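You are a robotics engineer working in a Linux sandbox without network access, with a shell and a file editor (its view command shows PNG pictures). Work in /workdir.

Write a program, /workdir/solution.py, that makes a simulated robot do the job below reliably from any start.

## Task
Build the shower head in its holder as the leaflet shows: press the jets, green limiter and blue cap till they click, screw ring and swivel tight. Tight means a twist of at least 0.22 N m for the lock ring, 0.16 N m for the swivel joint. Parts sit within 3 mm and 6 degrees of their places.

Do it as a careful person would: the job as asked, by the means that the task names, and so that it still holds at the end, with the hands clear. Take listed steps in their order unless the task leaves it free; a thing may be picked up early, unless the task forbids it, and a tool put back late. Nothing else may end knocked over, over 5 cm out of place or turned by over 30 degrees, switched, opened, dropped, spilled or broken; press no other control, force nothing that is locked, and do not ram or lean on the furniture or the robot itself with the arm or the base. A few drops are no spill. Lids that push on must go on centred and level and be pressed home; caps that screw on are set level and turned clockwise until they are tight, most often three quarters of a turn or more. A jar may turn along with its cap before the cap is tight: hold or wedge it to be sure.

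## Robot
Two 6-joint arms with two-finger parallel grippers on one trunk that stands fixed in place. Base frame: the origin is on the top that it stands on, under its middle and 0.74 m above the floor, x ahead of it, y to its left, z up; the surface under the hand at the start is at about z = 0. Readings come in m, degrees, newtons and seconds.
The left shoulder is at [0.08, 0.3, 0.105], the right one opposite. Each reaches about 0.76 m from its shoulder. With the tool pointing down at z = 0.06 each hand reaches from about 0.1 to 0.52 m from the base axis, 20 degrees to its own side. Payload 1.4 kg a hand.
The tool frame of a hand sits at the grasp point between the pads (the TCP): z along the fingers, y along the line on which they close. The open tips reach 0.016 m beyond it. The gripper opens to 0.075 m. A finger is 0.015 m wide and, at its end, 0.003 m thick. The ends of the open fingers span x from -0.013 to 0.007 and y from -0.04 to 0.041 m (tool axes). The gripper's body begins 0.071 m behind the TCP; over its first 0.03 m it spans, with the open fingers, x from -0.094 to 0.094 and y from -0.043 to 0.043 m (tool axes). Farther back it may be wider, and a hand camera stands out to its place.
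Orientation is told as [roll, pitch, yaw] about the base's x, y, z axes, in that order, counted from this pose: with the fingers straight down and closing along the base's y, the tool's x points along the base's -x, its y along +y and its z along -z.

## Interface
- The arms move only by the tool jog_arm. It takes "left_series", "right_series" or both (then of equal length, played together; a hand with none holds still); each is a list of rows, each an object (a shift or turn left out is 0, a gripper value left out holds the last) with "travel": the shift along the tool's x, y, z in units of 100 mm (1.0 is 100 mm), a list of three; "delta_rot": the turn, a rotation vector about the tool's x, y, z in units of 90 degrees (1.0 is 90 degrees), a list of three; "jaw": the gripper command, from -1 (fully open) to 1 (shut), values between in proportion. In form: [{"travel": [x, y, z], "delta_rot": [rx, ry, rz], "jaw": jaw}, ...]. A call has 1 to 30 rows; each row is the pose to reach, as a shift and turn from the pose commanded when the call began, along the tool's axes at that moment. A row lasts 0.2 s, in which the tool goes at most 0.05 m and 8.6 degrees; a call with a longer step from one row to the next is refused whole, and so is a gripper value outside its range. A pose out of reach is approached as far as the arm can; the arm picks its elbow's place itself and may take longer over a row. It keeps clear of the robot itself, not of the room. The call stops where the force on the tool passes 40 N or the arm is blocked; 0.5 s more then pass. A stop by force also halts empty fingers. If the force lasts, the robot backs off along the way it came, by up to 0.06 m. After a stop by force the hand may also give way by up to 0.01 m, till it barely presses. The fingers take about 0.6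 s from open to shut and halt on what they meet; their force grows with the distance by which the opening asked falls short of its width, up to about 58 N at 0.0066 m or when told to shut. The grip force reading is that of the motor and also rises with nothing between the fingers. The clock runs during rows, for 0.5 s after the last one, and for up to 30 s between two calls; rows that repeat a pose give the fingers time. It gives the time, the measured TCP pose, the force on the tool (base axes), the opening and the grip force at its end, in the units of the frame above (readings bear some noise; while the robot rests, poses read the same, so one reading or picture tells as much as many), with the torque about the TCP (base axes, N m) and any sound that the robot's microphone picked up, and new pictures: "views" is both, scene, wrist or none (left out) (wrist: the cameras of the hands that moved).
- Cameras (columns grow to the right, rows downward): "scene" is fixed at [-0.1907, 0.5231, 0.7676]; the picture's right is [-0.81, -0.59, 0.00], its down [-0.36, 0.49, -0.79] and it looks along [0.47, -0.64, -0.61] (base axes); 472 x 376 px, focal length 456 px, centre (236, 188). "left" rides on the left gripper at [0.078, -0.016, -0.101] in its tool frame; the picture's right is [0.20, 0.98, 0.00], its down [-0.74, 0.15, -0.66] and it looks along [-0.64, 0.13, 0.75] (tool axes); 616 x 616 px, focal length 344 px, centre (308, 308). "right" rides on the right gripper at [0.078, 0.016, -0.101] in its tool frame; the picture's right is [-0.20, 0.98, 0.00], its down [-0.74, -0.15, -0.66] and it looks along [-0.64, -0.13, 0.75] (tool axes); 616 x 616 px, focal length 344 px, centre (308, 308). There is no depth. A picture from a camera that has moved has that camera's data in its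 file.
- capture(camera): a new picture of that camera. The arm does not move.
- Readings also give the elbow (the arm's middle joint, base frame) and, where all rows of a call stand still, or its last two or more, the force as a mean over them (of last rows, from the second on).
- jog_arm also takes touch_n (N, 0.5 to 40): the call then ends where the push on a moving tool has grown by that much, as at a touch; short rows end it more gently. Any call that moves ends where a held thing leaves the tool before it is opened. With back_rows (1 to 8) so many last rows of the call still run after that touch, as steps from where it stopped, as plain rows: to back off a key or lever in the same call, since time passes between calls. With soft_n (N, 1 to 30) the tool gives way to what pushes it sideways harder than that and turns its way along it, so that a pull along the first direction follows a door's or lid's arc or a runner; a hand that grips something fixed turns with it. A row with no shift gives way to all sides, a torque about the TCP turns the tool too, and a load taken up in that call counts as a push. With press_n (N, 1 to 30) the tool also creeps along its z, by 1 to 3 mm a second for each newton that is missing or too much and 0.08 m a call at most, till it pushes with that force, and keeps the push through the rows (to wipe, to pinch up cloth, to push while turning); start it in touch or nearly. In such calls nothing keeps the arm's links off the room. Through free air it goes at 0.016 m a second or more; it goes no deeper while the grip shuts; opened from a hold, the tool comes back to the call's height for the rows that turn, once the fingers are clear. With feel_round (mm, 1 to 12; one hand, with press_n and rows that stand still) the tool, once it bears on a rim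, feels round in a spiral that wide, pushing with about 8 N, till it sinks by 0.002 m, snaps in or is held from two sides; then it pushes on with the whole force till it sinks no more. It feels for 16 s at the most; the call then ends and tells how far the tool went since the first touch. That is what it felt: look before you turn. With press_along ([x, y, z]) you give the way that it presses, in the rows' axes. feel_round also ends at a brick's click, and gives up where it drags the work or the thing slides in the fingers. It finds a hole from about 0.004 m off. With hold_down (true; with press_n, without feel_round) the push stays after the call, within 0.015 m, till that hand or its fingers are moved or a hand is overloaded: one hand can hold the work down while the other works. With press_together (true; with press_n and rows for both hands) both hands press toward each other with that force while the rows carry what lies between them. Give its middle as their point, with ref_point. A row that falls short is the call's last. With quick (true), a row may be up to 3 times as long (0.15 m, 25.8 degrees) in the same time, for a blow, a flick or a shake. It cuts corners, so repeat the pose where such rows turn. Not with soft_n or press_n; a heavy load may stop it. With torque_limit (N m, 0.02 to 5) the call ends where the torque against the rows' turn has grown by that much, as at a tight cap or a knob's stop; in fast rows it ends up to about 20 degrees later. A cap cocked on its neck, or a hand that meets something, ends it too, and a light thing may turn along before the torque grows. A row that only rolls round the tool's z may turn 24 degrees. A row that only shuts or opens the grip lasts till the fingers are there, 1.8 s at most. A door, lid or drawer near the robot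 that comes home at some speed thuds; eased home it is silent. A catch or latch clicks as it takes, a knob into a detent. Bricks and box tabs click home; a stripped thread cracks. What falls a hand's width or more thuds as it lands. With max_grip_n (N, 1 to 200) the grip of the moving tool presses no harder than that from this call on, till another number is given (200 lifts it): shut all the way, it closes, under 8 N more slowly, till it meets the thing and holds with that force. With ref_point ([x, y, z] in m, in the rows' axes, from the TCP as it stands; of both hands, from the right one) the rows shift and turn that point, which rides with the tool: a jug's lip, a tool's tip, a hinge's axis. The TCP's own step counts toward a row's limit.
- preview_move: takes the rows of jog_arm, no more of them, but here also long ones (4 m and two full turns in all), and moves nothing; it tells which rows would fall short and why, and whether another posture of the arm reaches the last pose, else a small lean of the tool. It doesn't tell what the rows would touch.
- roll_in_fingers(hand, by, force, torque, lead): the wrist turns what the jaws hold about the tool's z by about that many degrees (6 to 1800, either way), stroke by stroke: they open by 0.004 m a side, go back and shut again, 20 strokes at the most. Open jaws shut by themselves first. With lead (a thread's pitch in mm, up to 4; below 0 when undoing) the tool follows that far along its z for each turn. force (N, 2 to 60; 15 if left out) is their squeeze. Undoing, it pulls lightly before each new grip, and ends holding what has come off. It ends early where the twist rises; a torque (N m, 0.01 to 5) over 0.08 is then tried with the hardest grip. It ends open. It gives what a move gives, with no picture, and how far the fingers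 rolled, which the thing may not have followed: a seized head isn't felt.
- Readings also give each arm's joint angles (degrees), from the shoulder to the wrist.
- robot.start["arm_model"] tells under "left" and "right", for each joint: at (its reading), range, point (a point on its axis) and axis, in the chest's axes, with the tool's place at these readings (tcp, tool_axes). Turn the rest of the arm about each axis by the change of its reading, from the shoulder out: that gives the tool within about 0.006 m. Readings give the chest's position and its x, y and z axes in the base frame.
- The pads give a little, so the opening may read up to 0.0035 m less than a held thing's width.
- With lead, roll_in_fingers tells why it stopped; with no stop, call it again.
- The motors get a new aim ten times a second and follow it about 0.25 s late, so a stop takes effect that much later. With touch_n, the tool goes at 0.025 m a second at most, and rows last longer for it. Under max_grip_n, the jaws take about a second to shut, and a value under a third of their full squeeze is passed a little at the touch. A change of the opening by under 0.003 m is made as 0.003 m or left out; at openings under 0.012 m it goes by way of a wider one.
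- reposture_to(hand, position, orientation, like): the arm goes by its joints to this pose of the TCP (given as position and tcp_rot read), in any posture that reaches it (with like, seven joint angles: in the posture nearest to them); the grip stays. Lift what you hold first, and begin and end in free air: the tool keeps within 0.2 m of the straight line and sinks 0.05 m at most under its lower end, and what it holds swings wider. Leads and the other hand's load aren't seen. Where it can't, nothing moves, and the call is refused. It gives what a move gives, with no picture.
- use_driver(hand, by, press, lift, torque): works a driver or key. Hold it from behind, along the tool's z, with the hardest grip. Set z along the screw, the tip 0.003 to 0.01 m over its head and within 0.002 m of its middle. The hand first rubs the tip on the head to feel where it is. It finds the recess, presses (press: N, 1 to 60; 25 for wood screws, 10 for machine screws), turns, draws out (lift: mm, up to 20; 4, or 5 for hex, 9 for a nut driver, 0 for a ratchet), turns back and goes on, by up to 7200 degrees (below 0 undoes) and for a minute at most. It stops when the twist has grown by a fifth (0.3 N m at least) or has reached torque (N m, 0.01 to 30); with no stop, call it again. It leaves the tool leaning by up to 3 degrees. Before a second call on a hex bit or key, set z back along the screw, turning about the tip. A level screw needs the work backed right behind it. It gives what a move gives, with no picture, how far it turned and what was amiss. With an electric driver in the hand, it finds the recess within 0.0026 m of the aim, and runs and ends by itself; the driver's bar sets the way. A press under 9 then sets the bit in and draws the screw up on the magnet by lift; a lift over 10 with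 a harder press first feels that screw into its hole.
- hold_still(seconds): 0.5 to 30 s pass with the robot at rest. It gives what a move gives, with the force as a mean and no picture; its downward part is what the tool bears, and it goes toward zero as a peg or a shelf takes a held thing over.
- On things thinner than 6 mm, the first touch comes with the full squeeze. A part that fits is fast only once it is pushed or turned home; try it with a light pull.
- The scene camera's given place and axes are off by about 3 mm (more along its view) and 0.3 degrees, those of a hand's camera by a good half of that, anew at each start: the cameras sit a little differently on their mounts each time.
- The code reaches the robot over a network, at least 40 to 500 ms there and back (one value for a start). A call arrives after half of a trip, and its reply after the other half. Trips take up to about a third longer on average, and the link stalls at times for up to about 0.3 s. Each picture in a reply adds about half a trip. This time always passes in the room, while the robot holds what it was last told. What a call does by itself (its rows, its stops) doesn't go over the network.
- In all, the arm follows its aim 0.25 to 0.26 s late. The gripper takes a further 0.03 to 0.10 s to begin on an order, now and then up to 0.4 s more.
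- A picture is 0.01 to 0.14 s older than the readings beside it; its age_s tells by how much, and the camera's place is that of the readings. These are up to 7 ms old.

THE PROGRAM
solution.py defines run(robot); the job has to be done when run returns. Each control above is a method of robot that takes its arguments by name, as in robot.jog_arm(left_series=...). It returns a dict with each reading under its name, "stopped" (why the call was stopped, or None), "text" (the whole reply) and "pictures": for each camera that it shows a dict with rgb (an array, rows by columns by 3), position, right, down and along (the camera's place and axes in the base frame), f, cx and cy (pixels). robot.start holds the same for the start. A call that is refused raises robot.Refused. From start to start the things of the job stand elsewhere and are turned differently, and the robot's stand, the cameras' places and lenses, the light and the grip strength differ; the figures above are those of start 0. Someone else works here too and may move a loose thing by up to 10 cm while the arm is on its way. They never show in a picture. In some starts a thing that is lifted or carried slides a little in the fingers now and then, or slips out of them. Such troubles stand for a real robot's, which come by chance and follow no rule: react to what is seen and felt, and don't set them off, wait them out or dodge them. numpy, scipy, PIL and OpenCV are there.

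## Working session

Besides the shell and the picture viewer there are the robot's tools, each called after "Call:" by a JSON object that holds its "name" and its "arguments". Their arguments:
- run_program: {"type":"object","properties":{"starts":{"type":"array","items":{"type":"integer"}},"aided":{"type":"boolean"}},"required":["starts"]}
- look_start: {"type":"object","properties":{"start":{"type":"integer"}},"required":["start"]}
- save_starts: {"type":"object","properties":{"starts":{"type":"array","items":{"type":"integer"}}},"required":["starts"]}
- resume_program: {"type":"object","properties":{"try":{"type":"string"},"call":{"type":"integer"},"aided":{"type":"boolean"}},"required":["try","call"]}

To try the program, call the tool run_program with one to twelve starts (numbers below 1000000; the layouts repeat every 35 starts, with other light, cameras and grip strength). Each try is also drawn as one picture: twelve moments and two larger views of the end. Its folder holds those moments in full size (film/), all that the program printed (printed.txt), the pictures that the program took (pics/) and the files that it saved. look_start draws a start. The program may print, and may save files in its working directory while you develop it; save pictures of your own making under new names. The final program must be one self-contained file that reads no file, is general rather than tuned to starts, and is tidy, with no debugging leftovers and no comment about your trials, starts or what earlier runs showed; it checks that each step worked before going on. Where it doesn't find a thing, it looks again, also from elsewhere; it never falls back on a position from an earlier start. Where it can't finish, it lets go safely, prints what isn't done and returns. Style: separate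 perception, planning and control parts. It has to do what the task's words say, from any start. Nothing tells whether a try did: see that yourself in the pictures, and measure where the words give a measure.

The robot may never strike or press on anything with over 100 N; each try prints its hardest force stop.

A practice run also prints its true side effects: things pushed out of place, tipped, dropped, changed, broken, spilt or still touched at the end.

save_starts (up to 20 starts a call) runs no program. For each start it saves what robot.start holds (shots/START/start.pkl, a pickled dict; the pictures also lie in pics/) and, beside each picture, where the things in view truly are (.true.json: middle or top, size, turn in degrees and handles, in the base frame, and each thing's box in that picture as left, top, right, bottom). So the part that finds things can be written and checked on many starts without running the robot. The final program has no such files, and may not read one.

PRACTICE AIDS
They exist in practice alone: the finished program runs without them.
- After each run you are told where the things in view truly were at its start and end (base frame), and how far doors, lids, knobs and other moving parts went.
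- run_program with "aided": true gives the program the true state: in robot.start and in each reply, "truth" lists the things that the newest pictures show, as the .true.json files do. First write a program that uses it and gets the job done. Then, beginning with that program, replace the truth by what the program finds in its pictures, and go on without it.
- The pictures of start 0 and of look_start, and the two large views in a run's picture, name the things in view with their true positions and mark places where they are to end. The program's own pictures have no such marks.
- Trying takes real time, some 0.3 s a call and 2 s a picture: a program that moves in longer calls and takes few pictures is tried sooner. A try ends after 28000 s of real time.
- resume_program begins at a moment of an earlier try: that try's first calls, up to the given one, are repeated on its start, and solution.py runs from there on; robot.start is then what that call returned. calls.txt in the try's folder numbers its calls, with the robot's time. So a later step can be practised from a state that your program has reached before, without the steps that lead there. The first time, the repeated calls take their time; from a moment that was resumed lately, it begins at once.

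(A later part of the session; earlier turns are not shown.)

```bash
cd /workdir; cat src/e_detect.py src/e_scene.py src/f_space.py
```

```text
# =============================================================================
# Perception: finding the holder, the leaflet and the parts
# =============================================================================

class Palette:
    """Tells colours apart by how they differ from the bench top's, as one camera sees it."""

    TINTS = {"teal": (-0.8, 0.13), "green": (-0.75, -0.5), "blue": (-0.58, 0.7), "orange": (0.55, -0.6),
             "brass": (0.2, -0.9)}
    PALE = np.array([-0.4, 0.92])

    def __init__(self, picture):
        tints, light = self.measure(picture)
        spots = picture.on_level(np.argwhere(np.ones_like(light))[:, ::-1]).reshape(*light.shape, 3)
        ahead = (np.abs(spots[..., :2] - (0.33, 0)) < (0.3, 0.45)).all(2) & ~picture.covered
        bright = tints[ahead & (light > np.percentile(light[ahead], 90) - 0.7)]
        warm = bright @ self.PALE < np.percentile(bright @ self.PALE, 35)
        self.bench = self.commonest(bright, np.median(bright[warm], axis=0))

    @staticmethod
    def measure(picture):
        logs = np.log(cv2.GaussianBlur(picture.rgb, (0, 0), 0.9) + 0.02)
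        return logs[..., ::2] - logs[..., 1:2], logs[..., 1]

    @staticmethod
    def commonest(tints, near):
        for _ in range(3):
            weights = np.exp(-((tints - near) ** 2).sum(1) / (2 * 0.03 ** 2))
            near = (weights @ tints + 30 * near) / (weights.sum() + 30)
        return near

    def masks(self, picture):
        """A mask for each colour, for pale or grey things, and for the bare bench."""
        tints, _ = self.measure(picture)
        tints -= self.commonest(tints[::5, ::5][~picture.covered[::5, ::5]], self.bench)
        along = tints @ np.array([unit(tint) for tint in self.TINTS.values()], np.float32).T
        vivid = along.max(2) > 0.32
        masks = {name: vivid & (along.argmax(2) == index) for index, name in enumerate(self.TINTS)}
        plain = cv2.dilate(vivid.astype(np.uint8), np.ones((5, 5), np.uint8)) == 0
        paleness = cv2.GaussianBlur(tints @ self.PALE, (0, 0), 0.8)
        return {**masks, "pale": plain & (paleness > 0.065), "bench": plain & (np.abs(paleness) < 0.065)}


def blobs(mask, least):
    """The pixels (column, row) of each patch of the mask, largest first."""
    count, labels, stats, _ = cv2.connectedComponentsWithStats(mask.astype(np.uint8))
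    return [np.argwhere(labels == label)[:, ::-1] for label in sorted(range(1, count), key=lambda at: -stats[at, 4])[:12]
            if stats[label, 4] >= least]


def find_holder(picture, masks):
    """The holder's pose, but for a half turn, or None. Its brass stem gives it away."""
    best, doubt = None, spread((12, 12, 0.1), (0.1, 0.1, 8))
    for blob in blobs(masks["brass"] & ~picture.covered, 40)[:6]:
        place = picture.on_level(blob.mean(0), 0.057) * (1, 1, 0)
        for yaw in range(0, 180, 15) if length(place) < 0.9 else ():
            guess = stance(place, yaw)
            match = locate(picture, HOLDER, guess, doubt + picture.doubt(guess))
            if match.count > 120 and match.quality > (best.quality if best else 0.6):
                best = match
    if best:
        seen = picture.pose @ best.pose
        return stance(seen[:3, 3] * (1, 1, 0), bearing(seen[:, 0]))


def find_leaflet(pictures, masks, holder):
    """The pose of the leaflet, which stands off one long side of the holder, or None."""
    edges = LEAFLET.edges
    inner, outer = edges.points - 6 * MM * edges.outwards, edges.points + 10 * MM * edges.outwards
    places = np.array(list(itertools.product(np.arange(0.19, 0.34, 0.008), np.arange(-0.2, 0.2, 0.008), [0])))
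    papers = []
    for picture, mask in zip(pictures, masks):
        light = picture.lab[..., 0] / np.median(picture.lab[..., 0][mask["bench"] & ~picture.covered])
        papers.append(cv2.blur(mask["pale"] * np.clip(light * 2 - 1, 0, 1.2).astype(np.float32), (3, 3)))
    tried = []
    for side, yaw in itertools.product((0, 180), range(-10, 11, 2)):
        facing, scores = holder @ about(UP, side), 0
        for picture, paper in zip(pictures, papers):
            points = carry(about(UP, yaw), np.vstack([inner, outer])) + places[:, None]
            points = carry(inverse(picture.pose) @ facing, points)
            shown = picture.shows(points.reshape(-1, 3)).reshape(len(places), 2, -1).all(1)
            values = sampled(paper, picture.pixels(points)).reshape(len(places), 2, -1)
            scores += (shown * (values[:, 0] - values[:, 1])).sum(1)
        tried.append((scores.max(), facing @ stance(places[scores.argmax()], yaw)))
    score, pose = max(tried, key=lambda entry: entry[0])
    return pose if score > 35 else None


class Thing:
    """A loose part; merit tells how well it has been seen."""

    def __init__(self, kind, pose, merit=0.0):
        self.kind, self.pose, self.merit = kind, pose, merit

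    @property
    def place(self):
        return carry(self.pose, self.kind.middle)

    @property
    def upright(self):
        return self.pose[2, 2] > 0.9


def silhouette(picture, kind, pose):
    """The pixels around a part's own colour. The lower faces of chrome parts mirror the bench."""
    points = carry(pose, kind.body.edges.points if kind.chrome else kind.cloud)
    if kind.chrome:
        points = points[points[:, 2] > points[:, 2].min() + 0.31 * np.ptp(points[:, 2])]
    return picture.pixels(carry(inverse(picture.pose), points))


class Patch:
    """A patch of one colour in a picture, to be explained by a part on the bench."""

    def __init__(self, picture, pixels, clear):
        self.picture, pad = picture, 10 + np.ptp(pixels, axis=0).max() // 2
        self.corner, end = np.maximum(pixels.min(0) - pad, 0), pixels.max(0) + pad
        self.clear = clear[self.corner[1]:end[1], self.corner[0]:end[0]]
        self.mask = self.drawn(pixels)
        self.area, self.middle = self.mask.sum(), self.centroid(self.mask)
        around = cv2.dilate(self.mask, np.ones((7, 7), np.uint8)) > self.mask
        self.whole = self.clear[around].mean() ** 3

    def drawn(self, pixels):
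        return fill_hull(np.zeros(self.clear.shape, np.uint8), pixels - self.corner) & self.clear

    def centroid(self, mask):
        moments = cv2.moments(mask, True)
        return self.corner + np.array([moments["m10"], moments["m01"]]) / max(moments["m00"], 1)

    def overlap(self, kind, pose):
        """How well the part's outline covers the patch (0 to 1); nothing if most of it is hidden."""
        outline = silhouette(self.picture, kind, pose)
        mask = self.drawn(outline)
        if mask.sum() < 0.45 * cv2.contourArea(cv2.convexHull(outline.astype(np.float32))):
            return 0.0
        return (mask & self.mask).sum() / max((mask | self.mask).sum(), 1)

    def laid_over(self, kind, rest, yaw):
        """The pose of a resting part whose outline is centred on the patch."""
        height = carry(rest, kind.middle)[2]
        target = self.picture.on_level(self.middle, height)
        pose = stance(target * (1, 1, 0), yaw) @ rest
        for _ in range(2):
            mask = self.drawn(silhouette(self.picture, kind, pose))
            if mask.any():
                pose = shift(target - self.picture.on_level(self.centroid(mask), height)) @ pose
        return pose

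    def guesses(self, kind, rest):
        """Poses that may explain the patch."""
        expected = self.drawn(silhouette(self.picture, kind, self.laid_over(kind, rest, 0))).sum()
        if not 0.3 * expected < self.area < 2.2 * expected:
            return []
        yaws = range(0, 360, 12) if abs(rest[2, 2]) < 0.9 else range(0, 90, 9) if kind.square else (0,)
        poses = [self.laid_over(kind, rest, yaw) for yaw in yaws]
        overlaps = np.array([self.overlap(kind, pose) for pose in poses])
        best = np.argsort(-overlaps)[:3 if kind.square else 8]
        return [poses[index] for index in best if overlaps[index] > max(0.5, overlaps.max() - 0.15)]

    def explain(self, choices, screens):
        """The Thing that fits the patch best, of some kinds in some rests, or None."""
        best, highest = None, 0.0
        for kind, guess in [(kind, pose) for kind, rest in choices for pose in self.guesses(kind, rest)]:
            match = locate(self.picture, kind.body, guess, on_bench(guess, 2, 7) + self.picture.doubt(guess), screens)
            pose = self.picture.pose @ match.pose
            overlap = self.overlap(kind, pose)
            score = overlap + 2 * match.quality
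            if overlap > (0.6 if kind.chrome else 0.68) and match.quality > 0.3 and score > highest:
                best, highest = Thing(kind, pose, math.sqrt(self.area) * self.whole * overlap * match.quality), score
        return best


def on_bench(pose, millimetres, degrees):
    """The covariance of a pose that may have slid and turned on a level surface."""
    turn = np.kron(np.eye(2), pose[:3, :3])
    return turn.T @ spread((millimetres, millimetres, 0.2), (0.3, 0.3, degrees)) @ turn
class Scene:
    """What is known of the bench: the holder with what is built on it, the leaflet, and the loose parts.

    upset holds the kinds of which a part may have fallen over.
    """

    CELL = 0.015

    def __init__(self):
        self.holder = self.leaflet = self.cells = self.unseen = None
        self.loose, self.built, self.upset, self.palettes, self.plate = [], [], set(), {}, np.eye(4)
        self.leaflet_doubt = spread((12, 12, 0.1), (0.1, 0.1, 2))

    def settle(self, holder, leaflet):
        """Takes the fixtures' poses, and lays a grid of cells over the bench."""
        self.holder = holder if carry(inverse(holder), leaflet[:3, 3])[0] > 0 else holder @ about(UP, 180)
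        self.leaflet = leaflet
        xs, ys = np.meshgrid(*(np.arange(low, high, self.CELL) for low, high in zip(BENCH_LOW, BENCH_HIGH)))
        self.cells = carry(self.holder, np.c_[xs.ravel(), ys.ravel(), np.zeros(xs.size)])
        self.unseen = np.ones(xs.shape, bool)

    def masks(self, picture):
        if picture.camera not in self.palettes:
            self.palettes[picture.camera] = Palette(picture)
        if picture.masks is None:
            picture.masks = self.palettes[picture.camera].masks(picture)
        return picture.masks

    def screens(self):
        """The bodies that may hide something, with their poses."""
        return [(HOLDER, self.holder), (LEAFLET, self.leaflet), *((part.kind.body, part.pose) for part in self.built)]

    def fixtures(self):
        """The solids of everything that isn't loose, with their poses."""
        return [(HOLDER_HULL + WALLS, self.holder), (LEAFLET.solids, self.leaflet),
                *((part.kind.hull, part.pose) for part in self.built)]

    def over_bench(self, points, margin=0.0):
        flat = carry(inverse(self.holder), points)[..., :2]
        return ((flat > BENCH_LOW + margin) & (flat < BENCH_HIGH - margin)).all(-1)

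    def in_sight(self, eye, spots, balls, held=()):
        """Whether spots of the bench can be seen past the fixtures, the robot and what it holds."""
        clear = self.over_bench(spots) & (spots[:, 2] < 2 * self.CELL)
        for solids, pose in self.fixtures() + [(thing.kind.hull, thing.pose) for thing in held]:
            back = inverse(pose)
            clear[clear] = ~blocked(solids, carry(back, eye), carry(back, spots[clear]), 4 * MM)
        rays, offsets = spots[clear] - eye, balls[:, :3] - eye
        along = (rays / np.linalg.norm(rays, axis=1, keepdims=True)) @ offsets.T
        clear[clear] = ((offsets ** 2).sum(1) - along.clip(0) ** 2 > (balls[:, 3] + 6 * MM) ** 2).all(1)
        return clear

    def clear_view(self, picture, balls, held):
        """The mask of the pixels that show the bench or what lies loose on it."""
        columns, rows = picture.size // 4
        spots = picture.on_level(np.stack(np.meshgrid(range(columns), range(rows)), -1).reshape(-1, 2) * 4 + 1.5)
        clear = self.in_sight(picture.pose[:3, 3], spots, balls, held).reshape(rows, columns)
        return cv2.resize(clear.astype(np.uint8), picture.size, interpolation=cv2.INTER_NEAREST) & ~picture.covered

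    def cells_shown(self, picture, camera, balls, held=()):
        """Which cells of the bench such a picture shows well, all round, from a camera pose."""
        points = carry(inverse(camera), self.cells)
        shown = picture.shows(points) & (np.linalg.norm(points, axis=1) < min(0.62, 2.4 * camera[2, 3]))
        shown[shown] = self.in_sight(camera[:3, 3], self.cells[shown], balls, held)
        return cv2.erode(shown.reshape(self.unseen.shape).astype(np.uint8), np.ones((3, 3), np.uint8)) > 0

    def refine_leaflet(self, picture):
        match = locate(picture, LEAFLET, self.leaflet, self.leaflet_doubt + picture.doubt(self.leaflet))
        if match.quality > 0.45 and match.count > 40:
            information = np.linalg.inv(np.eye(6) + match.information @ picture.doubt(self.leaflet)) @ match.information
            seen = picture.pose @ match.pose
            self.leaflet = stance(seen[:3, 3] * (1, 1, 0), bearing(seen[:, 0]))
            self.leaflet_doubt = np.linalg.inv(np.linalg.inv(self.leaflet_doubt) + information)

    def update(self, picture, balls, held=()):
        """Forgets the parts whose places the picture shows bare, and notes the parts that it shows."""
        masks, clear = self.masks(picture), self.clear_view(picture, balls, held)
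        self.unseen &= ~self.cells_shown(picture, picture.pose, balls, held)
        for thing in self.loose[:]:
            if self.share(picture, thing, "bench", clear) > 0.75:
                self.loose.remove(thing)
        for colour in dict.fromkeys(kind.colour for kind in KINDS):
            mask = masks[colour] & clear
            if colour == "pale":
                mask = cv2.morphologyEx(mask, cv2.MORPH_OPEN, np.ones((3, 3), np.uint8))
                mask = cv2.morphologyEx(mask, cv2.MORPH_CLOSE, np.ones((5, 5), np.uint8))
            choices = [(kind, rest) for kind in KINDS if kind.colour == colour
                       for rest in (kind.rests if kind in self.upset else kind.usual_rests)]
            for pixels in blobs(mask, 60 if colour == "pale" else 20):
                thing = Patch(picture, pixels, clear).explain(choices, self.screens())
                if thing and thing.merit > 1:
                    self.note(thing)

    def share(self, picture, thing, colour, clear):
        """The share of a thing's outline that has this colour; nothing if too little of it is in view."""
        if carry(inverse(picture.pose), thing.place)[2] < 0.03:
            return 0.0
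        outline = silhouette(picture, thing.kind, thing.pose)
        inside = (fill_hull(np.zeros(clear.shape, np.uint8), outline) & clear) > 0
        if inside.sum() < max(0.4 * cv2.contourArea(cv2.convexHull(outline.astype(np.float32))), 25):
            return 0.0
        return self.masks(picture)[colour][inside].mean()

    def note(self, thing):
        """Adds a sighting unless a better one holds its place. A piece of a large part may look like a small one."""
        rivals = [other for other in self.loose if other.kind.colour == thing.kind.colour
                  and length(other.place - thing.place) < max(0.8 * (other.kind.radius + thing.kind.radius), 0.024)]
        if all(thing.merit > 0.8 * other.merit * (other.kind.radius / thing.kind.radius) ** 1.5 for other in rivals):
            self.loose = [other for other in self.loose if other not in rivals] + [thing]

    def forget(self, thing):
        self.loose = [other for other in self.loose if other is not thing]

    def of_kind(self, kind):
        return [thing for thing in self.loose if thing.kind is kind]
# =============================================================================
# Planning: free space and routes through it
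# =============================================================================

def row_of_balls(start, end, radius, count):
    return np.c_[np.linspace(start, end, count), np.full(count, radius)]


FINGER_BALLS = np.vstack([
    row_of_balls((4, 1.5, 14.5), (4, 5.5, -10), 2, 5), row_of_balls((-4.5, 1.5, 14.5), (-27, 2, -10), 2, 6),
    row_of_balls((3, 8, -17), (2, 22, -52), 4, 5), row_of_balls((-32, 3, -18), (-86, 10, -68), 4, 9),
    row_of_balls((-12, 5, -20), (-40, 14, -58), 6, 4), row_of_balls((0, 20, -66), (-84, 20, -70), 8, 5),
    row_of_balls((3, 3, -16), (5, 3, -64), 4, 6), row_of_balls((4, 12, -36), (5, 12, -60), 4, 3)])
PALM_BALLS = np.vstack([
    *(row_of_balls((x, -34, -81), (x, 34, -81), 14, 4) for x in (-6, -31, -57, -83)),
    row_of_balls((-44, 0, -105), (-44, 0, -165), 36, 3), row_of_balls((0, 4, -122), (62, 13, -114), 16, 4),
    [(84, 16, -108, 20)]])
STAND_BALLS = np.vstack([row_of_balls((0, 0, 0), (-60, 0, 600), 42, 16), [(0, 0, 10, 58)],
                         *(row_of_balls((x, y - 90, 0), (x, y + 90, 0), 16, 8) for x in (38, 82) for y in (-300, 300))]) * MM


def hand_balls(side, widths, load):
    """Balls (x, y, z, radius) in the tool's frame that fill a hand, at one or more openings, and what it holds."""
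    parts = [PALM_BALLS * (1, 1 if side == "right" else -1, 1, 1) * MM]
    parts += [(FINGER_BALLS + (0, width / MM / 2, 0, 0)) * (1, finger, 1, 1) * MM
              for width in np.atleast_1d(widths) for finger in (1, -1)]
    if load:
        parts.append(np.c_[carry(load.pose, load.kind.cloud), np.full(len(load.kind.cloud), 1 * MM)])
    return np.vstack(parts)


def arm_balls(calibration, joints, hand):
    """The balls of an arm in the world: of its hand and wrist, its links, and its stand and upper arm."""
    linkage = calibration.linkage
    points, axes, tool = linkage.chain(joints + calibration.errors(joints))
    root, shoulder, elbow, knuckle, centre, _ = points
    outer = np.vstack([np.c_[carry(tool @ calibration.tool, hand[:, :3]), hand[:, 3]],
                       (*(centre - axes[4] * linkage.sign * 0.05), 0.042)])
    links = np.c_[elbow + np.linspace(-0.2, 1, 7)[:, None] * (knuckle - elbow), np.full(7, 0.05)]
    inner = np.vstack([np.c_[root + np.outer((-0.09, -0.04, 0.01), UP), np.full(3, 0.068)],
                       np.c_[shoulder + np.outer((0.25, 0.4, 0.55, 0.7), elbow - shoulder), np.full(4, 0.05)]])
    return [np.c_[carry(calibration.stand, balls[:, :3]), balls[:, 3]] for balls in (outer, links, inner)]


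def gap_between(balls, others):
    squares = (balls[:, :3] ** 2).sum(1)[:, None] + (others[:, :3] ** 2).sum(1)
    return (np.sqrt(np.abs(squares - 2 * balls[:, :3] @ others[:, :3].T)) - balls[:, 3:] - others[:, 3]).min()


class Space:
    """What an arm has to keep clear of: the table, convex solids, and balls."""

    def __init__(self, things, balls):
        normals, limits = [UP[None]], [np.zeros(1)]
        for solids, pose in things:
            for own_normals, own_limits in solids:
                normals.append(own_normals @ pose[:3, :3].T)
                limits.append(own_limits + normals[-1] @ pose[:3, 3])
        self.firsts = np.cumsum([0] + [len(each) for each in limits[:-1]])
        self.normals, self.limits, self.balls = np.vstack(normals), np.concatenate(limits), balls

    def distances(self, points):
        """How far each point is from each solid, at least; the table comes first."""
        return np.maximum.reduceat(self.normals @ points.T - self.limits[:, None], self.firsts)

    def gaps(self, balls):
        """The least distance from these balls to the table, and to everything else."""
        to_solids = (self.distances(balls[:, :3]) - balls[:, 3]).min(1)
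        return to_solids[0], min(to_solids[1:].min(initial=1), gap_between(balls, self.balls))


class Router:
    """Finds routes in joint space for one arm with given openings and a given load."""

    REACH = np.array([0.45, 0.45, 0.4, 0.25, 0.18, 0.12]) * math.pi / 180

    def __init__(self, calibration, space, widths, load=None):
        self.calibration, self.space = calibration, space
        self.hand = hand_balls(calibration.linkage.side, widths, load)
        self.random = np.random.default_rng(0)

    def gaps(self, joints):
        """The arm's distance from the bench, and from everything else. The wrist must not cross the stand's axis."""
        outer, links, inner = arm_balls(self.calibration, joints, self.hand)
        to_table, to_others = self.space.gaps(np.vstack([outer, links]))
        to_axis = self.calibration.linkage.wrist_reach(joints) - 0.03
        return np.array([to_table, min(to_others, gap_between(outer, inner) - 0.012, to_axis)])

    def span(self, one, other):
        return np.linalg.norm((other - one) * self.REACH, axis=-1)

    def route(self, start, goal, margins):
        """Joint positions from start to goal; the margins narrow toward an end that is tighter."""
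        ends = [(joints, self.gaps(joints) - 2 * MM) for joints in (start, goal)]

        def spare(joints):
            needed = np.min([margins, *(gaps + 0.15 * self.span(end, joints) for end, gaps in ends)], axis=0)
            return (self.gaps(joints) - needed).min()

        def free(one, other):
            done, whole = 0.0, self.span(one, other)
            while done < whole:
                left = spare(one + (other - one) * done / whole)
                if left < 0:
                    return False
                done += max(left * 0.7, 6 * MM)
            return True

        if free(start, goal):
            return [goal]
        trees = [[[start]], [[goal]]]
        low, high = Linkage.LOW + (5, 30, 30, 60, 30, 5), Linkage.HIGH - (5, 30, 25, 3, 30, 5)
        for attempt in range(900):
            near = start + (goal - start) * self.random.uniform()
            spread = np.array([8, 14, 14, 14, 8, 12]) * (0.5 + attempt / 60)
            via = np.clip(near + self.random.normal(size=6) * np.minimum(spread, 50), low, high)
            if spare(via) < 0:
                continue
            joins = []
            for tree in trees:
                nearest = sorted(tree, key=lambda branch: len(branch) * 0.04 + self.span(branch[-1], via))[:2]
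                joins.append(next((branch for branch in nearest if free(branch[-1], via)), None))
                if joins[-1]:
                    tree.append(joins[-1] + [via])
            if all(joins):
                return self.shortened(joins[0] + [via] + joins[1][::-1], free)[1:]
        raise Trouble("no free route for the arm")

    @staticmethod
    def shortened(points, free):
        for share, index in itertools.product((1, 0.5, 0.5, 0.3), range(1, len(points) - 1)):
            before, point, after = points[index - 1:index + 2]
            moved = point + ((before + after) / 2 - point) * share
            if free(before, moved) and free(moved, after):
                points[index] = moved
        return points
```

```bash
cd /workdir; cat src/g_plan.py
```

```text
# =============================================================================
# Planning: views, grasps and places to set things down
# =============================================================================

OPEN = 0.075
HOVER = 0.05
TIPS = np.array([0, 0, 0.0163])
DRAWN_IN = np.array([0.0, -38, 104, 84, 90, 0])
RAISED = np.array([0.0, -20, 50, 75, 90, 0])

# A way to hold a part: its pose in the tool's frame, its width between the pads, and its tilt to the fingers.
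Hold = namedtuple("Hold", "pose width tilt")
# A way to take a part: with which hold, at which pose of the tool, and how easy that is.
Grasp = namedtuple("Grasp", "arm thing hold tool ease")
# A way to put a part in: its yaw, how far it can be turned clockwise from there, and how easy that is.
Entry = namedtuple("Entry", "yaw stroke ease")


def side_hold(height, width, tilt, depth):
    """The axis of a part crosses the pads at this height and depth, tilted about the closing line."""
    return Hold(inverse(shift(UP * height) @ hand_turn(0, tilt) @ shift((0, 0, -depth))), width, tilt)


def holding(kind, tilt, depth=10 * MM):
    """The hold by which a part is put in."""
    angle = math.radians(tilt)
    height = kind.tip_height + (6 * abs(math.cos(angle)) + 5.5 * abs(math.sin(angle))) * MM
    return side_hold(height, kind.grip_width, tilt, depth)


def holds_between(kind, one, other):
    """The holds with which a part can be taken from one resting pose and left in another."""
    holds = [holding(kind, tilt) for tilt in range(-48, 57, 8)]
    if max(tilt_of(one), tilt_of(other)) > 20:
        holds, depths = [], (10 * MM, 13.5 * MM)
        for tilt, depth in itertools.product(range(-156, 157, 6), depths):
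            holds += [holding(kind, tilt, depth)] * (abs(tilt) < 110)
            holds += [side_hold(kind.waist[1] * MM, 2 * kind.waist[0] * MM, tilt, depth)] * (abs(tilt) > 70)
        for tilt, depth, end in itertools.product(range(-45, 46, 15), depths, (90, -90)):
            endwise = about(Y, tilt) @ about(X, end) @ about(UP, 90) @ shift(-kind.middle)
            holds.append(Hold(shift(UP * depth) @ endwise, kind.height, tilt))
    return [hold for hold in holds if clears_bench(one, hold) and clears_bench(other, hold)]


def clears_bench(pose, hold):
    balls = hand_balls("right", hold.width, None)
    return any((carry(tool, balls[:, :3])[:, 2] - balls[:, 3]).min() > 1.6 * MM for tool in tool_poses(pose, hold)[:2])


def pressing(kind, tilt):
    """The shut fingertips just over a part's top, told as a hold."""
    corner = -math.copysign(min(abs(tilt), 5), tilt) * MM
    tool = shift(UP * (kind.height + 4 * MM)) @ hand_turn(0, tilt) @ shift((corner, 0, -TIPS[2]))
    return Hold(inverse(tool), 0, tilt)


def tilt_cost(tilt):
    return abs(tilt - 5) / 8 + (tilt / 14) ** 2


def opened(width):
    return min(OPEN, width + 0.016)


def spins(pose):
    """The pose turned about the part's own axis in all the ways that keep its y axis level."""
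    if abs(pose[2, 2]) > 0.99:
        return [pose @ about(UP, spin) for spin in range(0, 360, 12)]
    level = math.degrees(math.atan2(pose[2, 1], pose[2, 0]))
    return [pose @ about(UP, level + spin) for spin in (0, 180)]


def tool_poses(pose, hold):
    """The poses in which a tool that points down well enough has a resting part in this hold."""
    back = inverse(hold.pose)
    return [tool for tool in (spun @ back for spun in spins(pose)) if tool[2, 2] < -0.55 and abs(tool[2, 1]) < 0.1]


class Planner:
    TILTS = (10, 0, 20, -10, 30, -20, 38, -30, 45)

    def __init__(self, scene, arms):
        self.scene, self.arms, self.failures = scene, arms, []
        self.random = np.random.default_rng(0)

    @property
    def able(self):
        """The arms that are calibrated."""
        return [arm for arm in self.arms if len(arm.calibration.views) > 1]

    def robot_balls(self, arm=None):
        """The balls of the robot, but for those of the given arm."""
        return np.vstack([STAND_BALLS, *(balls for other in self.arms if other is not arm
                                         for balls in other.balls(other.joints))])

    def in_the_way(self, arm, joints):
        """The balls of the robot that may show in the pictures of an arm's camera."""
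        return np.vstack([self.robot_balls(arm), *arm.balls(joints)[1:]])

    def space(self, balls, without=None):
        loose = [(thing.kind.hull, thing.pose) for thing in self.scene.loose if thing is not without]
        return Space(self.scene.fixtures() + loose, balls)

    def router(self, arm, widths, load=None, without=None):
        """A router for an arm; the other one is parked before this one moves, and gets a wide berth."""
        others = [balls + (0, 0, 0, berth) for other in self.arms if other is not arm
                  for balls, berth in zip(other.balls(other.parking), (0.04, 0.04, 0))]
        return Router(arm.calibration, self.space(np.vstack([STAND_BALLS, *others]), without), widths, load)

    # ---- views

    def view(self, router, point, distance, yaw, lean, gaps=(0.07, 0.04)):
        """Joints from which the camera looks at a point past the fingers, near a wished yaw and lean; or None."""
        calibration, linkage = router.calibration, router.calibration.linkage
        back = shift(-calibration.mount[:3, 3] - distance * unit((-0.36, -0.05 * linkage.sign, 1)))
        wishes = sorted(itertools.product(range(-100, 101, 20), range(-20, 61, 10)),
                        key=lambda wish: abs(wish[0] - yaw) / 3 + abs(wish[1] - lean))
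        for yaw, lean in wishes:
            joints = calibration.solve(shift(point) @ hand_turn(bearing(point - linkage.root) + yaw, lean) @ back)
            if linkage.room(joints) > 3 and (router.gaps(joints) > gaps).all():
                return joints
        return None

    def search_view(self, wanted, favoured):
        """The arm and the joints that show most of the wanted cells of the bench."""
        best = 0.0, None, None
        aims = self.scene.cells[self.random.choice(wanted.size, 14, p=wanted.ravel() / wanted.sum())]
        for arm in self.able:
            router, frame_of_view = self.router(arm, OPEN), arm.field_of_view(OPEN)
            for point in aims:
                joints = self.view(router, point, self.random.uniform(0.26, 0.4), self.random.uniform(-70, 70), 10)
                if joints is not None:
                    camera, balls = arm.calibration.camera(joints), self.in_the_way(arm, joints)
                    gain = wanted[self.scene.cells_shown(frame_of_view, camera, balls)].sum()
                    best = max(best, (gain if arm is favoured else 0.4 * gain, arm, joints), key=lambda entry: entry[0])
        return best[1:]

    def vantage(self, arm, tool, body, pose, shunned=()):
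        """Joints near a tool pose from which the camera shows a body well, past what the hand holds; or None."""
        router, picture = self.router(arm, arm.width, arm.load), arm.field_of_view(arm.width)
        screens = [screen for screen in self.scene.screens() if screen[0] is not body and not (
            screen[0] is HOLDER and body in (PLATE, STEM))]
        best, highest = None, 0.0
        for aside, rise in ((0, 0), (0, 0.03), (0.03, 0), (0.055, 0.01), (0.08, 0.025), (0.11, 0.05)):
            for out in spokes(np.arange(8 if aside else 1) * math.tau / 8):
                moved = shift(aside * out + rise * UP) @ tool
                joints = arm.calibration.solve(moved)
                if arm.linkage.room(joints) < 2 or (router.gaps(joints) < (0.015, 0.008)).any() or any(
                        router.span(joints, other) < 0.03 for other in shunned):
                    continue
                back = inverse(arm.calibration.camera(joints))
                held = [(arm.load.kind.body, moved @ arm.load.pose)] if arm.load else []
                count = Trace(picture, body, back @ pose, [(screen, back @ at) for screen, at in screens + held]).count
                score = math.sqrt(count) * (1 - 2.5 * (aside + rise))
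                if score > highest:
                    best, highest = joints, score
        return best

    def parking(self, arm):
        router = self.router(arm, OPEN)
        choices = [RAISED + (swing, 0, 0, 0, 0, 0) for swing in (-15, 0, -30, 15, 30)]
        return max(choices, key=lambda joints: min(router.gaps(joints)[1], 0.03))

    # ---- grasps

    @staticmethod
    def ease(router, tool, rises, least_gap=3 * MM):
        """How easy a tool pose is for an arm, with the way up from it; -inf if it can't be had."""
        calibration = router.calibration
        joints = [calibration.solve(shift(UP * rise) @ tool) for rise in (0, *rises)]
        room = min(map(calibration.linkage.room, joints))
        if room < 1.5:
            return -math.inf
        gaps = np.array([router.gaps(each) for each in joints])
        if gaps[0, 0] < 1.5 * MM or gaps[:, 1].min() < least_gap:
            return -math.inf
        return (min(gaps[1:, 1].min(), 0.014) / MM + min(gaps[1, 0], 0.018) / MM / 2 + min(room, 10) / 2
                - abs(joints[0][5]) / 30 - abs(joints[0][4] - 90) / 15 - 14 * calibration.linkage.wrist_reach(joints[0]) ** 2)

    @staticmethod
    def blindness(router, tool, point, rise):
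        """What it costs if something stands between the camera and a point, at a tool pose or over it."""
        eye = (tool @ router.calibration.mount)[:3, 3]
        sight = np.vstack([np.linspace(eye + UP * up, point + UP * up / 4, 14)[:-3] for up in (0, rise)])
        return 10 * (router.space.distances(sight)[1:].min() < 4 * MM)

    def grasps(self, arm, thing, holds, former=None):
        """The ways for an arm to take a part with these holds, easiest first. former is where it is till then."""
        routers = {width: self.router(arm, (width, opened(width)), without=former or thing)
                   for width in {hold.width for hold in holds}}
        found = []
        for hold in holds:
            router = routers[hold.width]
            for tool in tool_poses(thing.pose, hold):
                ease = self.ease(router, tool, (0.01, HOVER), 2 * MM)
                if ease > -math.inf:
                    ease -= self.blindness(router, tool, thing.place, HOVER) + self.mistrust(arm, tool)
                    exact = hold._replace(pose=inverse(tool) @ thing.pose) if thing.kind.square else hold
                    found.append(Grasp(arm, thing, exact, tool, ease))
        return sorted(found, key=lambda grasp: -grasp.ease)

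    def mistrust(self, arm, tool):
        """What it costs that grasps like this one have come to nothing."""
        steps = [untwist(inverse(failure.tool) @ tool) for failure in self.failures if failure.arm is arm]
        return sum(5 for step in steps if length(step[:3]) < 0.02 and length(step[3:]) < 0.4)

    def hover_height(self, step):
        """How high a part's foot is held over its place before it goes in."""
        tops = [part.pose[2, 3] + part.kind.height for part in self.scene.built]
        return (step.mouth if step.spot.any() else max([94 * MM, *tops])) + 0.022

    def entry(self, arm, step, held, router=None, rise=None):
        """The easiest way to put a held part in from so high, or None."""
        router = router or self.router(arm, (step.kind.grip_width, opened(step.kind.grip_width)))
        spot, rise = carry(self.scene.holder, step.spot) + UP * step.home, rise or self.hover_height(step) - step.home
        yaws = bearing(self.scene.holder[:, 0]) + np.arange(0, 360, 90 if step.kind.square else 10)
        tools = [stance(spot, yaw) @ inverse(held) for yaw in yaws]
        eases = np.array([self.ease(router, tool, (0.01, rise), 0.3 * MM) for tool in tools])
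        if step.spot.any():
            eases -= [self.blindness(router, tool, spot + step.kind.middle, rise) for tool in tools]
        entries = []
        for count in range(3, 13) if step.fixing == "screw" else (0,):
            worst = np.min([np.roll(eases, back) for back in range(count + 1)], axis=0)
            entries.append(Entry(yaws[worst.argmax()], count * 10, worst.max() + count * 0.8))
        best = max(entries, key=lambda entry: entry.ease)
        return best if best.ease > -math.inf else None

    def direct_grasp(self, arm, thing, step):
        """The best grasp with which the arm can both take the part and put it in, or None."""
        if not thing.upright:
            return None
        kind, found = thing.kind, []
        router = self.router(arm, (kind.grip_width, opened(kind.grip_width)), without=thing)
        for tilt in self.TILTS:
            for grasp in self.grasps(arm, thing, [holding(kind, tilt)])[:6 if kind.square else 1]:
                entry = self.entry(arm, step, grasp.hold.pose, router)
                if entry:
                    found.append(grasp._replace(ease=grasp.ease + entry.ease - tilt_cost(tilt)))
        return max(found, key=lambda grasp: grasp.ease, default=None)

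    def best_hold(self, arm, step, way):
        """The best hold of a sort (holding or pressing) on a part that is in its place, and the entry for it."""
        holds = [way(step.kind, tilt) for tilt in self.TILTS]
        router = self.router(arm, holds[0].width and opened(holds[0].width))
        found = [(hold, self.entry(arm, step, hold.pose, router, 0.035)) for hold in holds]
        found = [(hold, entry) for hold, entry in found if entry]
        if not found:
            raise Trouble(f"the {step.kind.name} can't be reached in its place")
        return max(found, key=lambda each: each[1].ease - tilt_cost(each[0].tilt))

    # ---- setting down

    def free_spots(self, thing, builder):
        """Spots of the bench with room for a part, the handiest for the building arm first."""
        spots = self.scene.cells.reshape(*self.scene.unseen.shape, 3)[::2, ::2].reshape(-1, 3)
        space = self.space(STAND_BALLS, thing)
        points = spots + UP * 0.008
        room = space.distances(points)[1:].min(0)
        room = np.minimum(room, (np.linalg.norm(points[:, None] - space.balls[:, :3], axis=2) - space.balls[:, 3]).min(1))
        room -= max(thing.kind.radius, thing.kind.height / 2)
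        reach = np.linalg.norm((spots - builder.linkage.root)[:, :2], axis=1)
        cost = np.abs(reach - 0.3) + 0.25 * np.linalg.norm(spots - thing.place, axis=1) - 4 * np.minimum(room, 0.07)
        usable = (room > 0.015) & self.scene.over_bench(spots, 0.1) & (reach > 0.17) & (reach < 0.56)
        return spots[usable][np.argsort(cost[usable])]

    def handy(self, builder, step, thing, former):
        """Whether the building arm gets on easily with a part that rests so: puts it in, or stands it up."""
        kind = thing.kind
        if thing.upright:
            return any(self.grasps(builder, thing, [hold], former) and self.entry(builder, step, hold.pose)
                       for hold in (holding(kind, tilt) for tilt in self.TILTS))
        grasps = self.grasps(builder, thing, holds_between(kind, thing.pose, kind.releases[1]), former)
        return bool(grasps) and grasps[0].ease > 16

    def set_down(self, arm, thing, hold, rest, builder, step=None):
        """A resting pose in which the arm can leave a part that it holds so, handy for a step; or None."""
        router, tried = self.router(arm, (hold.width, opened(hold.width)), without=thing), 0
        kind, lying, back = thing.kind, abs(rest[2, 2]) < 0.99, inverse(hold.pose)
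        for spot in self.free_spots(thing, builder)[:300]:
            poses = [stance(spot, yaw) @ spun for yaw in range(0, 360, 20) for spun in (spins(rest) if lying else [rest])]
            eases = np.array([self.ease(router, pose @ back, (0.01, HOVER), 8 * MM) if (pose @ back)[2, 2] < 0
                              else -math.inf for pose in poses])
            order = [index for index in np.argsort(-eases) if eases[index] > -math.inf]
            for index in order if tilt_of(rest) > 20 or kind.square else order[:1]:
                if step is None or self.handy(builder, step, Thing(kind, kind.settled(poses[index])), thing):
                    return poses[index]
            tried += bool(order)
            if tried > 6:
                break
        return None

    def relay(self, builder, thing, step, bonus):
        """A grasp and a resting pose that bring a part nearer to being put in, or None.
        Standing it up is worth the bonus in ease."""
        choices = []
        for rest, arm in itertools.product(thing.kind.releases[:1 if thing.upright else None], self.able):
            grasps = self.grasps(arm, thing, holds_between(thing.kind, thing.pose, rest))
            lean = tilt_of(rest) - tilt_of(thing.kind.settled(rest))
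            extra = bonus * (tilt_of(rest) < 20) + 2 * (arm is builder) - lean / 4
            scores = [grasp.ease - angle_between(grasp.tool[:3, 2], -UP) / 12 + extra for grasp in grasps]
            choices += sorted(zip(scores, grasps, itertools.repeat(rest)), key=lambda choice: -choice[0])[:4]
        for _, grasp, rest in sorted(choices, key=lambda choice: -choice[0]):
            if self.set_down(grasp.arm, thing, grasp.hold, rest, builder, step) is not None:
                return grasp, rest
        return None
```

```bash
cd /workdir; cat src/h_arm.py src/i_hand.py
```

```text
# =============================================================================
# Control: one arm
# =============================================================================

# What a hand holds, with its pose in the tool's frame and its width between the pads.
Load = namedtuple("Load", "kind pose width")


class Arm:
    """Moves an arm by its true pose, making up for the friction and play of its joints."""

    PLAY = np.array([0.17, 0.05, 0.03, 0.04, 0.07, 0.05])
    LAG = np.array([0.27, 0.52, 0.44, 0.42, 0.42, 0.38])
    STIFFNESS = np.array([80.0, 80, 80, 10, 10, 10])

    def __init__(self, robot, side):
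        self.robot, self.side, self.linkage = robot, side, Linkage(side)
        self.opening, self.load, self.sounds, self.parking = OPEN, None, [], DRAWN_IN
        told = pose_from_reading(robot.start[f"{side}_position"], robot.start[f"{side}_tcp_rot"])
        self.aim = self.linkage.solve(told)
        self.note(robot.start)
        picture = Picture(robot.start["pictures"][side], side)
        self.calibration = Calibration(self.linkage, measure_mount(side, picture, self.width, inverse(told) @ picture.told))

    def note(self, reply):
        side, self.reply = self.side, reply
        reading = self.linkage.solve(pose_from_reading(reply[f"{side}_position"], reply[f"{side}_tcp_rot"]))
        self.reading = np.delete(reply[f"{side}_joint angles"], 2) if reading is None else reading
        self.joints = self.reading - self.PLAY * np.clip((self.aim - self.reading) / (0.55 * self.LAG), -1, 1)
        self.width, self.torque = reply[f"{side}_width"], np.array(reply[f"{side}_torque"])
        self.sounds += re.findall(r"heard: (.*)", reply.get("text") or "")

    def call(self, control, **arguments):
        try:
            return getattr(self.robot, control)(**arguments)
        except self.robot.Refused as refusal:
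            raise Trouble(f"the robot refused a move ({refusal})") from None

    @property
    def pose(self):
        return self.calibration.pose(self.joints)

    def balls(self, joints):
        return arm_balls(self.calibration, joints, hand_balls(self.side, self.width, self.load))

    def picture(self):
        """What the hand's camera shows now."""
        if self.side not in (self.reply.get("pictures") or {}):
            self.reply = {**self.reply, "pictures": self.call("capture", camera=self.side)["pictures"]}
        return HandPicture(self.reply["pictures"][self.side], self.calibration, self.joints, self.width)

    def field_of_view(self, width):
        """A picture that serves only to tell what the camera can see past fingers opened so far."""
        return HandPicture(self.robot.start["pictures"][self.side], self.calibration, self.joints, width)

    def send(self, aims, look=False, **options):
        """Plays joint aims as rows; True if all of them ran."""
        aims = self.paced(aims, 0.045)
        for first in range(0, len(aims), 30):
            batch, back = aims[first:first + 30], inverse(self.linkage.pose(self.aim))
            steps = [untwist(back @ self.linkage.pose(aim)) for aim in batch]
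            rows = [{"travel": (step[:3] * 10).tolist(), "delta_rot": (step[3:] * 2 / math.pi).tolist(),
                     "jaw": 1 - 2 * self.opening / OPEN} for step in steps]
            views = "wrist" if look and first + 30 >= len(aims) else "none"
            reply = self.call("jog_arm", **{f"{self.side}_series": rows}, views=views, **options)
            self.aim = batch[-1]
            self.note(reply)
            cut_short = bool(reply["stopped"]) or "out of reach" in reply["text"]
            if "commanded pose is now the measured one" in reply["text"]:
                self.aim = self.reading
            elif cut_short:
                self.take_aim()
            self.check_load()
            if cut_short:
                return False
        return True

    def check_load(self):
        if self.load and self.width < 0.008:
            load, self.load = self.load, None
            raise Missing(Thing(load.kind, self.pose @ load.pose), "slipped out of the fingers")

    def take_aim(self):
        """Makes the robot's aim known again; the hand must be in free air."""
        self.aim = np.clip(self.reading, Linkage.LOW + 0.5, Linkage.HIGH - 0.5)
        position, orientation = reading_from_pose(self.linkage.pose(self.aim))
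        self.note(self.call("reposture_to", hand=self.side, position=position, orientation=orientation))

    def trailing(self, joints):
        """How far each joint stays behind its aim; the shoulder's friction grows with the reach."""
        return self.LAG + self.PLAY + (0, self.linkage.wrist_reach(joints) - 0.27, 0, 0, 0, 0)

    def aims_for(self, goals):
        """Aims that lead each joint's goal by what it trails when it moves that way."""
        aims, aim, at = [], self.aim, self.joints
        for goal in goals:
            moving = np.abs(goal - at) > 0.06
            lead = np.sign(goal - at) * self.trailing(goal)
            aim, at = np.where(moving, goal + lead, aim), np.where(moving, goal, at)
            aims.append(np.clip(aim, Linkage.LOW + 0.2, Linkage.HIGH - 0.2))
        return aims

    def paced(self, aims, stride):
        """The aims with others between them, so that no row is longer than the stride or turns too far."""
        rows = []
        for one, other in zip([self.aim, *aims], aims):
            count = 1
            while True:
                stops = np.linspace(one, other, count + 1)
                poses = [self.linkage.pose(stop) for stop in stops]
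                steps = [untwist(inverse(a) @ b) for a, b in zip(poses, poses[1:])]
                excess = max(max(length(step[:3]) / stride, length(step[3:]) / 0.14) for step in steps)
                if excess <= 1:
                    break
                count = max(count + 1, int(count * excess))
            rows += list(stops[1:])
        return rows

    def follow(self, goals, stride=0.03, look=False):
        """Passes through joint goals in free air."""
        rows = self.paced(self.aims_for(goals), stride)
        if not self.send(rows + rows[-1:] * int(look), look):
            raise Trouble(f"the {self.side} arm was stopped on its way")

    def joints_for(self, pose):
        joints = self.calibration.solve(pose)
        if self.linkage.room(joints) < -0.5:
            raise Trouble(f"a pose is out of the {self.side} arm's reach")
        return joints

    def move_straight(self, pose, look=False):
        start = self.pose
        step = untwist(inverse(start) @ pose)
        count = 1 + int(max(length(step[:3]) / 0.008, length(step[3:]) / 0.1))
        self.follow([self.joints_for(between(start, pose, (index + 1) / count)) for index in range(count)], look=look)

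    def glide_down(self, pose, rise):
        """Comes down to a pose after a short run-up, so that each joint arrives from one side only."""
        goals = [self.joints_for(shift(UP * height) @ pose) for height in np.linspace(rise, 0, 2 + round(rise / 0.003))]
        way = np.where(goals[-1] >= goals[0], 1, -1)
        lead = way * self.trailing(goals[0])
        run_up = [goals[0] - lead - way * 0.25] * 2 + [goals[0] + share * lead for share in (0, 0.6, 1)]
        self.send(run_up + [goal + lead for goal in goals])

    def sink(self, depth):
        """Goes on downward from where a glide has ended."""
        self.send([self.aim + self.joints_for(shift(-UP * depth) @ self.pose) - self.joints_for(self.pose)] * 2)

    def approach(self, pose, rise=0.006):
        """Brings the fingertips down to where this pose has them, without going too deep."""
        offset = UP * 1.5 * MM
        self.glide_down(shift(offset) @ pose, rise)
        for count in range(8):
            miss = carry(self.pose, TIPS) - carry(pose, TIPS)
            if length(miss[:2]) > (1 + count / 5) * MM or miss[2] < -0.8 * MM:
                offset = offset - 0.7 * np.clip(miss - UP * MM, -3 * MM, 3 * MM)
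                self.glide_down(shift(offset) @ pose, rise)
            elif miss[2] > 0.9 * MM:
                self.sink(min(0.85 * miss[2], 3 * MM))
            else:
                break

    def pushing(self, aim, point, force):
        """The aim that adds a force at a point to this one."""
        jacobian = self.linkage.jacobian(aim + self.calibration.errors(aim), carry(inverse(self.calibration.stand), point))
        return aim + np.degrees(force @ jacobian[:3] / self.STIFFNESS)

    def relax(self):
        self.send([self.reading] * 2)

    def grip(self, opening):
        self.opening = opening
        self.send([self.aim] * 2)
# =============================================================================
# Control: looking, taking and setting down
# =============================================================================

def squared_up(held, kind):
    """A part's pose in the tool's frame once the closing pads have centred it."""
    if abs(held[1, 2]) > 0.7:
        return shift(-Y * carry(held, kind.middle)[1]) @ held
    band = UP * carry(inverse(held), 0.012 * UP)[2]
    held = turning(held[:3, 2], held[:3, 2] * (1, 0, 1), carry(held, band)) @ held
    held = shift(-Y * carry(held, band)[1]) @ held
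    return held if kind.square else held @ about(UP, bearing(held[1, :2]) - 90)


class Hand(Arm):
    """An arm that looks about, finds its way and handles parts."""

    def __init__(self, robot, side, scene):
        super().__init__(robot, side)
        self.scene, self.planner = scene, None

    @property
    def held(self):
        """What the hand holds, with its pose in the world."""
        return [Thing(self.load.kind, self.pose @ self.load.pose)] if self.load else []

    def screens(self):
        return self.scene.screens() + [(thing.kind.body, thing.pose) for thing in self.held]

    def draw_in(self):
        """From the starting pose to above the arm's own stand."""
        self.follow([self.joints - (0, 42, 0, 0, 0, 0)])
        self.take_aim()
        self.follow([DRAWN_IN])

    def calibrate(self, picture):
        """Learns from the holder if the picture shows it; gives its pose as seen from here, or None."""
        holder = self.scene.holder
        screens = self.screens()[1:] if self.scene.leaflet is not None else []
        match = locate(picture, HOLDER, holder, picture.doubt(holder) + spread(0.7, 0.2), screens)
        if match.quality < 0.55 or match.count < (60 if len(self.calibration.views) > 3 else 150):
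            return None
        self.calibration.learn(picture.joints, match, holder)
        return picture.pose @ match.pose

    def survey(self, picture):
        self.scene.update(picture, self.planner.in_the_way(self, self.joints), self.held)

    def look(self):
        picture = self.picture()
        self.calibrate(picture)
        self.survey(picture)
        return picture

    def travel(self, joints, look=True):
        """Goes to a joint goal, high over the bench and clear of all that is known."""
        router = self.planner.router(self, max(self.width, self.opening), self.load)
        margin = 0.022 if len(self.calibration.views) > 2 else 0.045
        self.follow(router.route(self.joints, joints, (0.06, margin)), look=look)

    def park(self):
        if np.abs(self.joints - self.parking).max() > 3:
            self.travel(self.parking, look=False)

    def get_bearings(self):
        """Calibrates the arm by looking at the holder from all sides."""
        pictures, middle = [], self.scene.holder[:3, 3] + UP * 0.02
        far = max(0.0, length(middle - self.linkage.root) - 0.5)
        for yaw, lean, distance in ((0, 25, 0.33), (-60, 10, 0.28), (-30, 35, 0.25), (30, 0, 0.26), (70, 25, 0.27),
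                                    (-20, 0, 0.3), (40, 35, 0.3), (0, 15, 0.22)):
            joints = self.planner.view(self.planner.router(self, OPEN), middle, distance + far, yaw, lean, (0.08, 0.045))
            if joints is not None and len(self.calibration.views) < 5:
                self.travel(joints)
                pictures.append(self.picture())
                self.calibrate(pictures[-1])
        for picture in pictures:
            self.scene.refine_leaflet(picture)
        for picture in pictures:
            self.scene.update(picture, self.planner.in_the_way(self, picture.joints))

    def rise(self, height, look=False):
        """Goes straight up, as far as the arm can."""
        for share in (1, 0.7, 0.45, 0.2):
            pose = shift(UP * height * share) @ self.pose
            if self.linkage.room(self.calibration.solve(pose)) > 0.5:
                return self.move_straight(pose, look)

    def hover_over(self, grasp):
        """Goes over a part and looks; gives the part as now seen if it still lies as the grasp expects."""
        planned = grasp.thing
        self.opening = opened(grasp.hold.width)
        self.travel(self.joints_for(shift(UP * HOVER) @ grasp.tool))
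        planned.merit *= 0.3
        picture = self.look()
        near = [thing for thing in self.scene.of_kind(planned.kind) if length(thing.place - planned.place) < 0.04]
        if not near:
            raise Missing(planned, "has been moved")
        thing = min(near, key=lambda thing: length(thing.place - planned.place))
        turned = angle_between(thing.pose[:3, 2], planned.pose[:3, 2])
        router = self.planner.router(self, self.opening, without=thing)
        free = self.planner.ease(router, grasp.tool, (0.01, HOVER), 0) > -math.inf
        return (thing, picture) if free and length(thing.place - planned.place) < 0.008 and turned < 10 else (None, None)

    def close_on(self, grasp, thing, picture):
        """Goes down over a part, following it by eye, and shuts the fingers on it."""
        kind, planned = thing.kind, grasp.thing
        estimate = Estimate(kind.body, thing.pose, on_bench(thing.pose, 1.5, 4) + picture.doubt(thing.pose))
        self.scene.forget(thing)

        def tool_pose():
            estimate.refine(picture, self.scene.screens())
            if estimate.match.count > 15 and estimate.match.quality < 0.2:
                raise Missing(thing, "isn't where it was seen")
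            lying = abs(planned.pose[2, 2]) < 0.9
            yaw = bearing(estimate.pose[:, 2]) - bearing(planned.pose[:, 2]) if lying else 0
            return stance(carry(estimate.pose, kind.middle), yaw) @ shift(-planned.place) @ grasp.tool

        self.move_straight(shift(UP * 0.016) @ tool_pose(), look=True)
        picture = self.picture()
        goal = tool_pose()
        for _ in range(2):
            self.approach(goal)
            picture = self.picture()
            goal = tool_pose()
            if length((goal - self.pose)[:3, 3]) < 1.8 * MM:
                break
        held = squared_up(inverse(self.pose) @ estimate.pose, kind)
        self.shut_on(Load(kind, held, grasp.hold.width), 4 * MM if thing.upright else 7 * MM)

    def shut_on(self, load, tolerance=4 * MM):
        """Shuts the fingers and checks by their opening that they hold the load; the pads give a little."""
        self.grip(0)
        if abs(self.width + 1.5 * MM - load.width) > tolerance:
            self.grip(opened(load.width))
            raise Missing(Thing(load.kind, self.pose @ load.pose), "wasn't gripped as planned")
        self.load = load._replace(width=max(load.width, self.width + 1.5 * MM))

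    def watch_load(self, picture):
        """Measures how the part sits between the pads, along which it may have slid and turned."""
        kind, held, tool = self.load.kind, self.load.pose, self.pose
        screens, pads = self.scene.screens(), (0, 0, 0.011)

        def fitted(pose, millimetres, degrees):
            in_pads = np.kron(np.eye(2), pose[:3, :3])
            doubt = in_pads.T @ spread((millimetres, 0.4, millimetres), (0.7, degrees, 1.5)) @ in_pads
            return locate(picture, kind.body, tool @ pose, doubt, screens)

        match = fitted(held, 0.9, 1)
        slid = max((fitted(about(Y, turn, pads) @ held, 2.5, 5) for turn in (0, -9, 9)), key=lambda each: each.quality)
        match = slid if slid.quality > match.quality + 0.1 else match
        if match.quality > 0.3:
            self.load = self.load._replace(pose=self.calibration.mount @ match.pose)

    def lift(self):
        self.rise(HOVER, look=True)
        self.watch_load(self.picture())

    def let_go(self):
        self.relax()
        load, self.load = self.load, None
        self.grip(opened(load.width))

    def put_down(self, pose):
        """Lowers the held part onto the bench till it stands, and leaves it."""
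        kind = self.load.kind
        for depth in np.arange(2.5, 14, 2.5) * MM:
            goal = shift(-UP * depth) @ pose @ inverse(self.load.pose)
            self.glide_down(goal, depth + 0.008)
            if (self.pose - goal)[2, 3] > 1.5 * MM:
                break
        placed = kind.settled(self.held[0].pose)
        self.let_go()
        self.scene.loose.append(Thing(kind, placed, 10))
        self.rise(HOVER, look=True)
        self.look()
```

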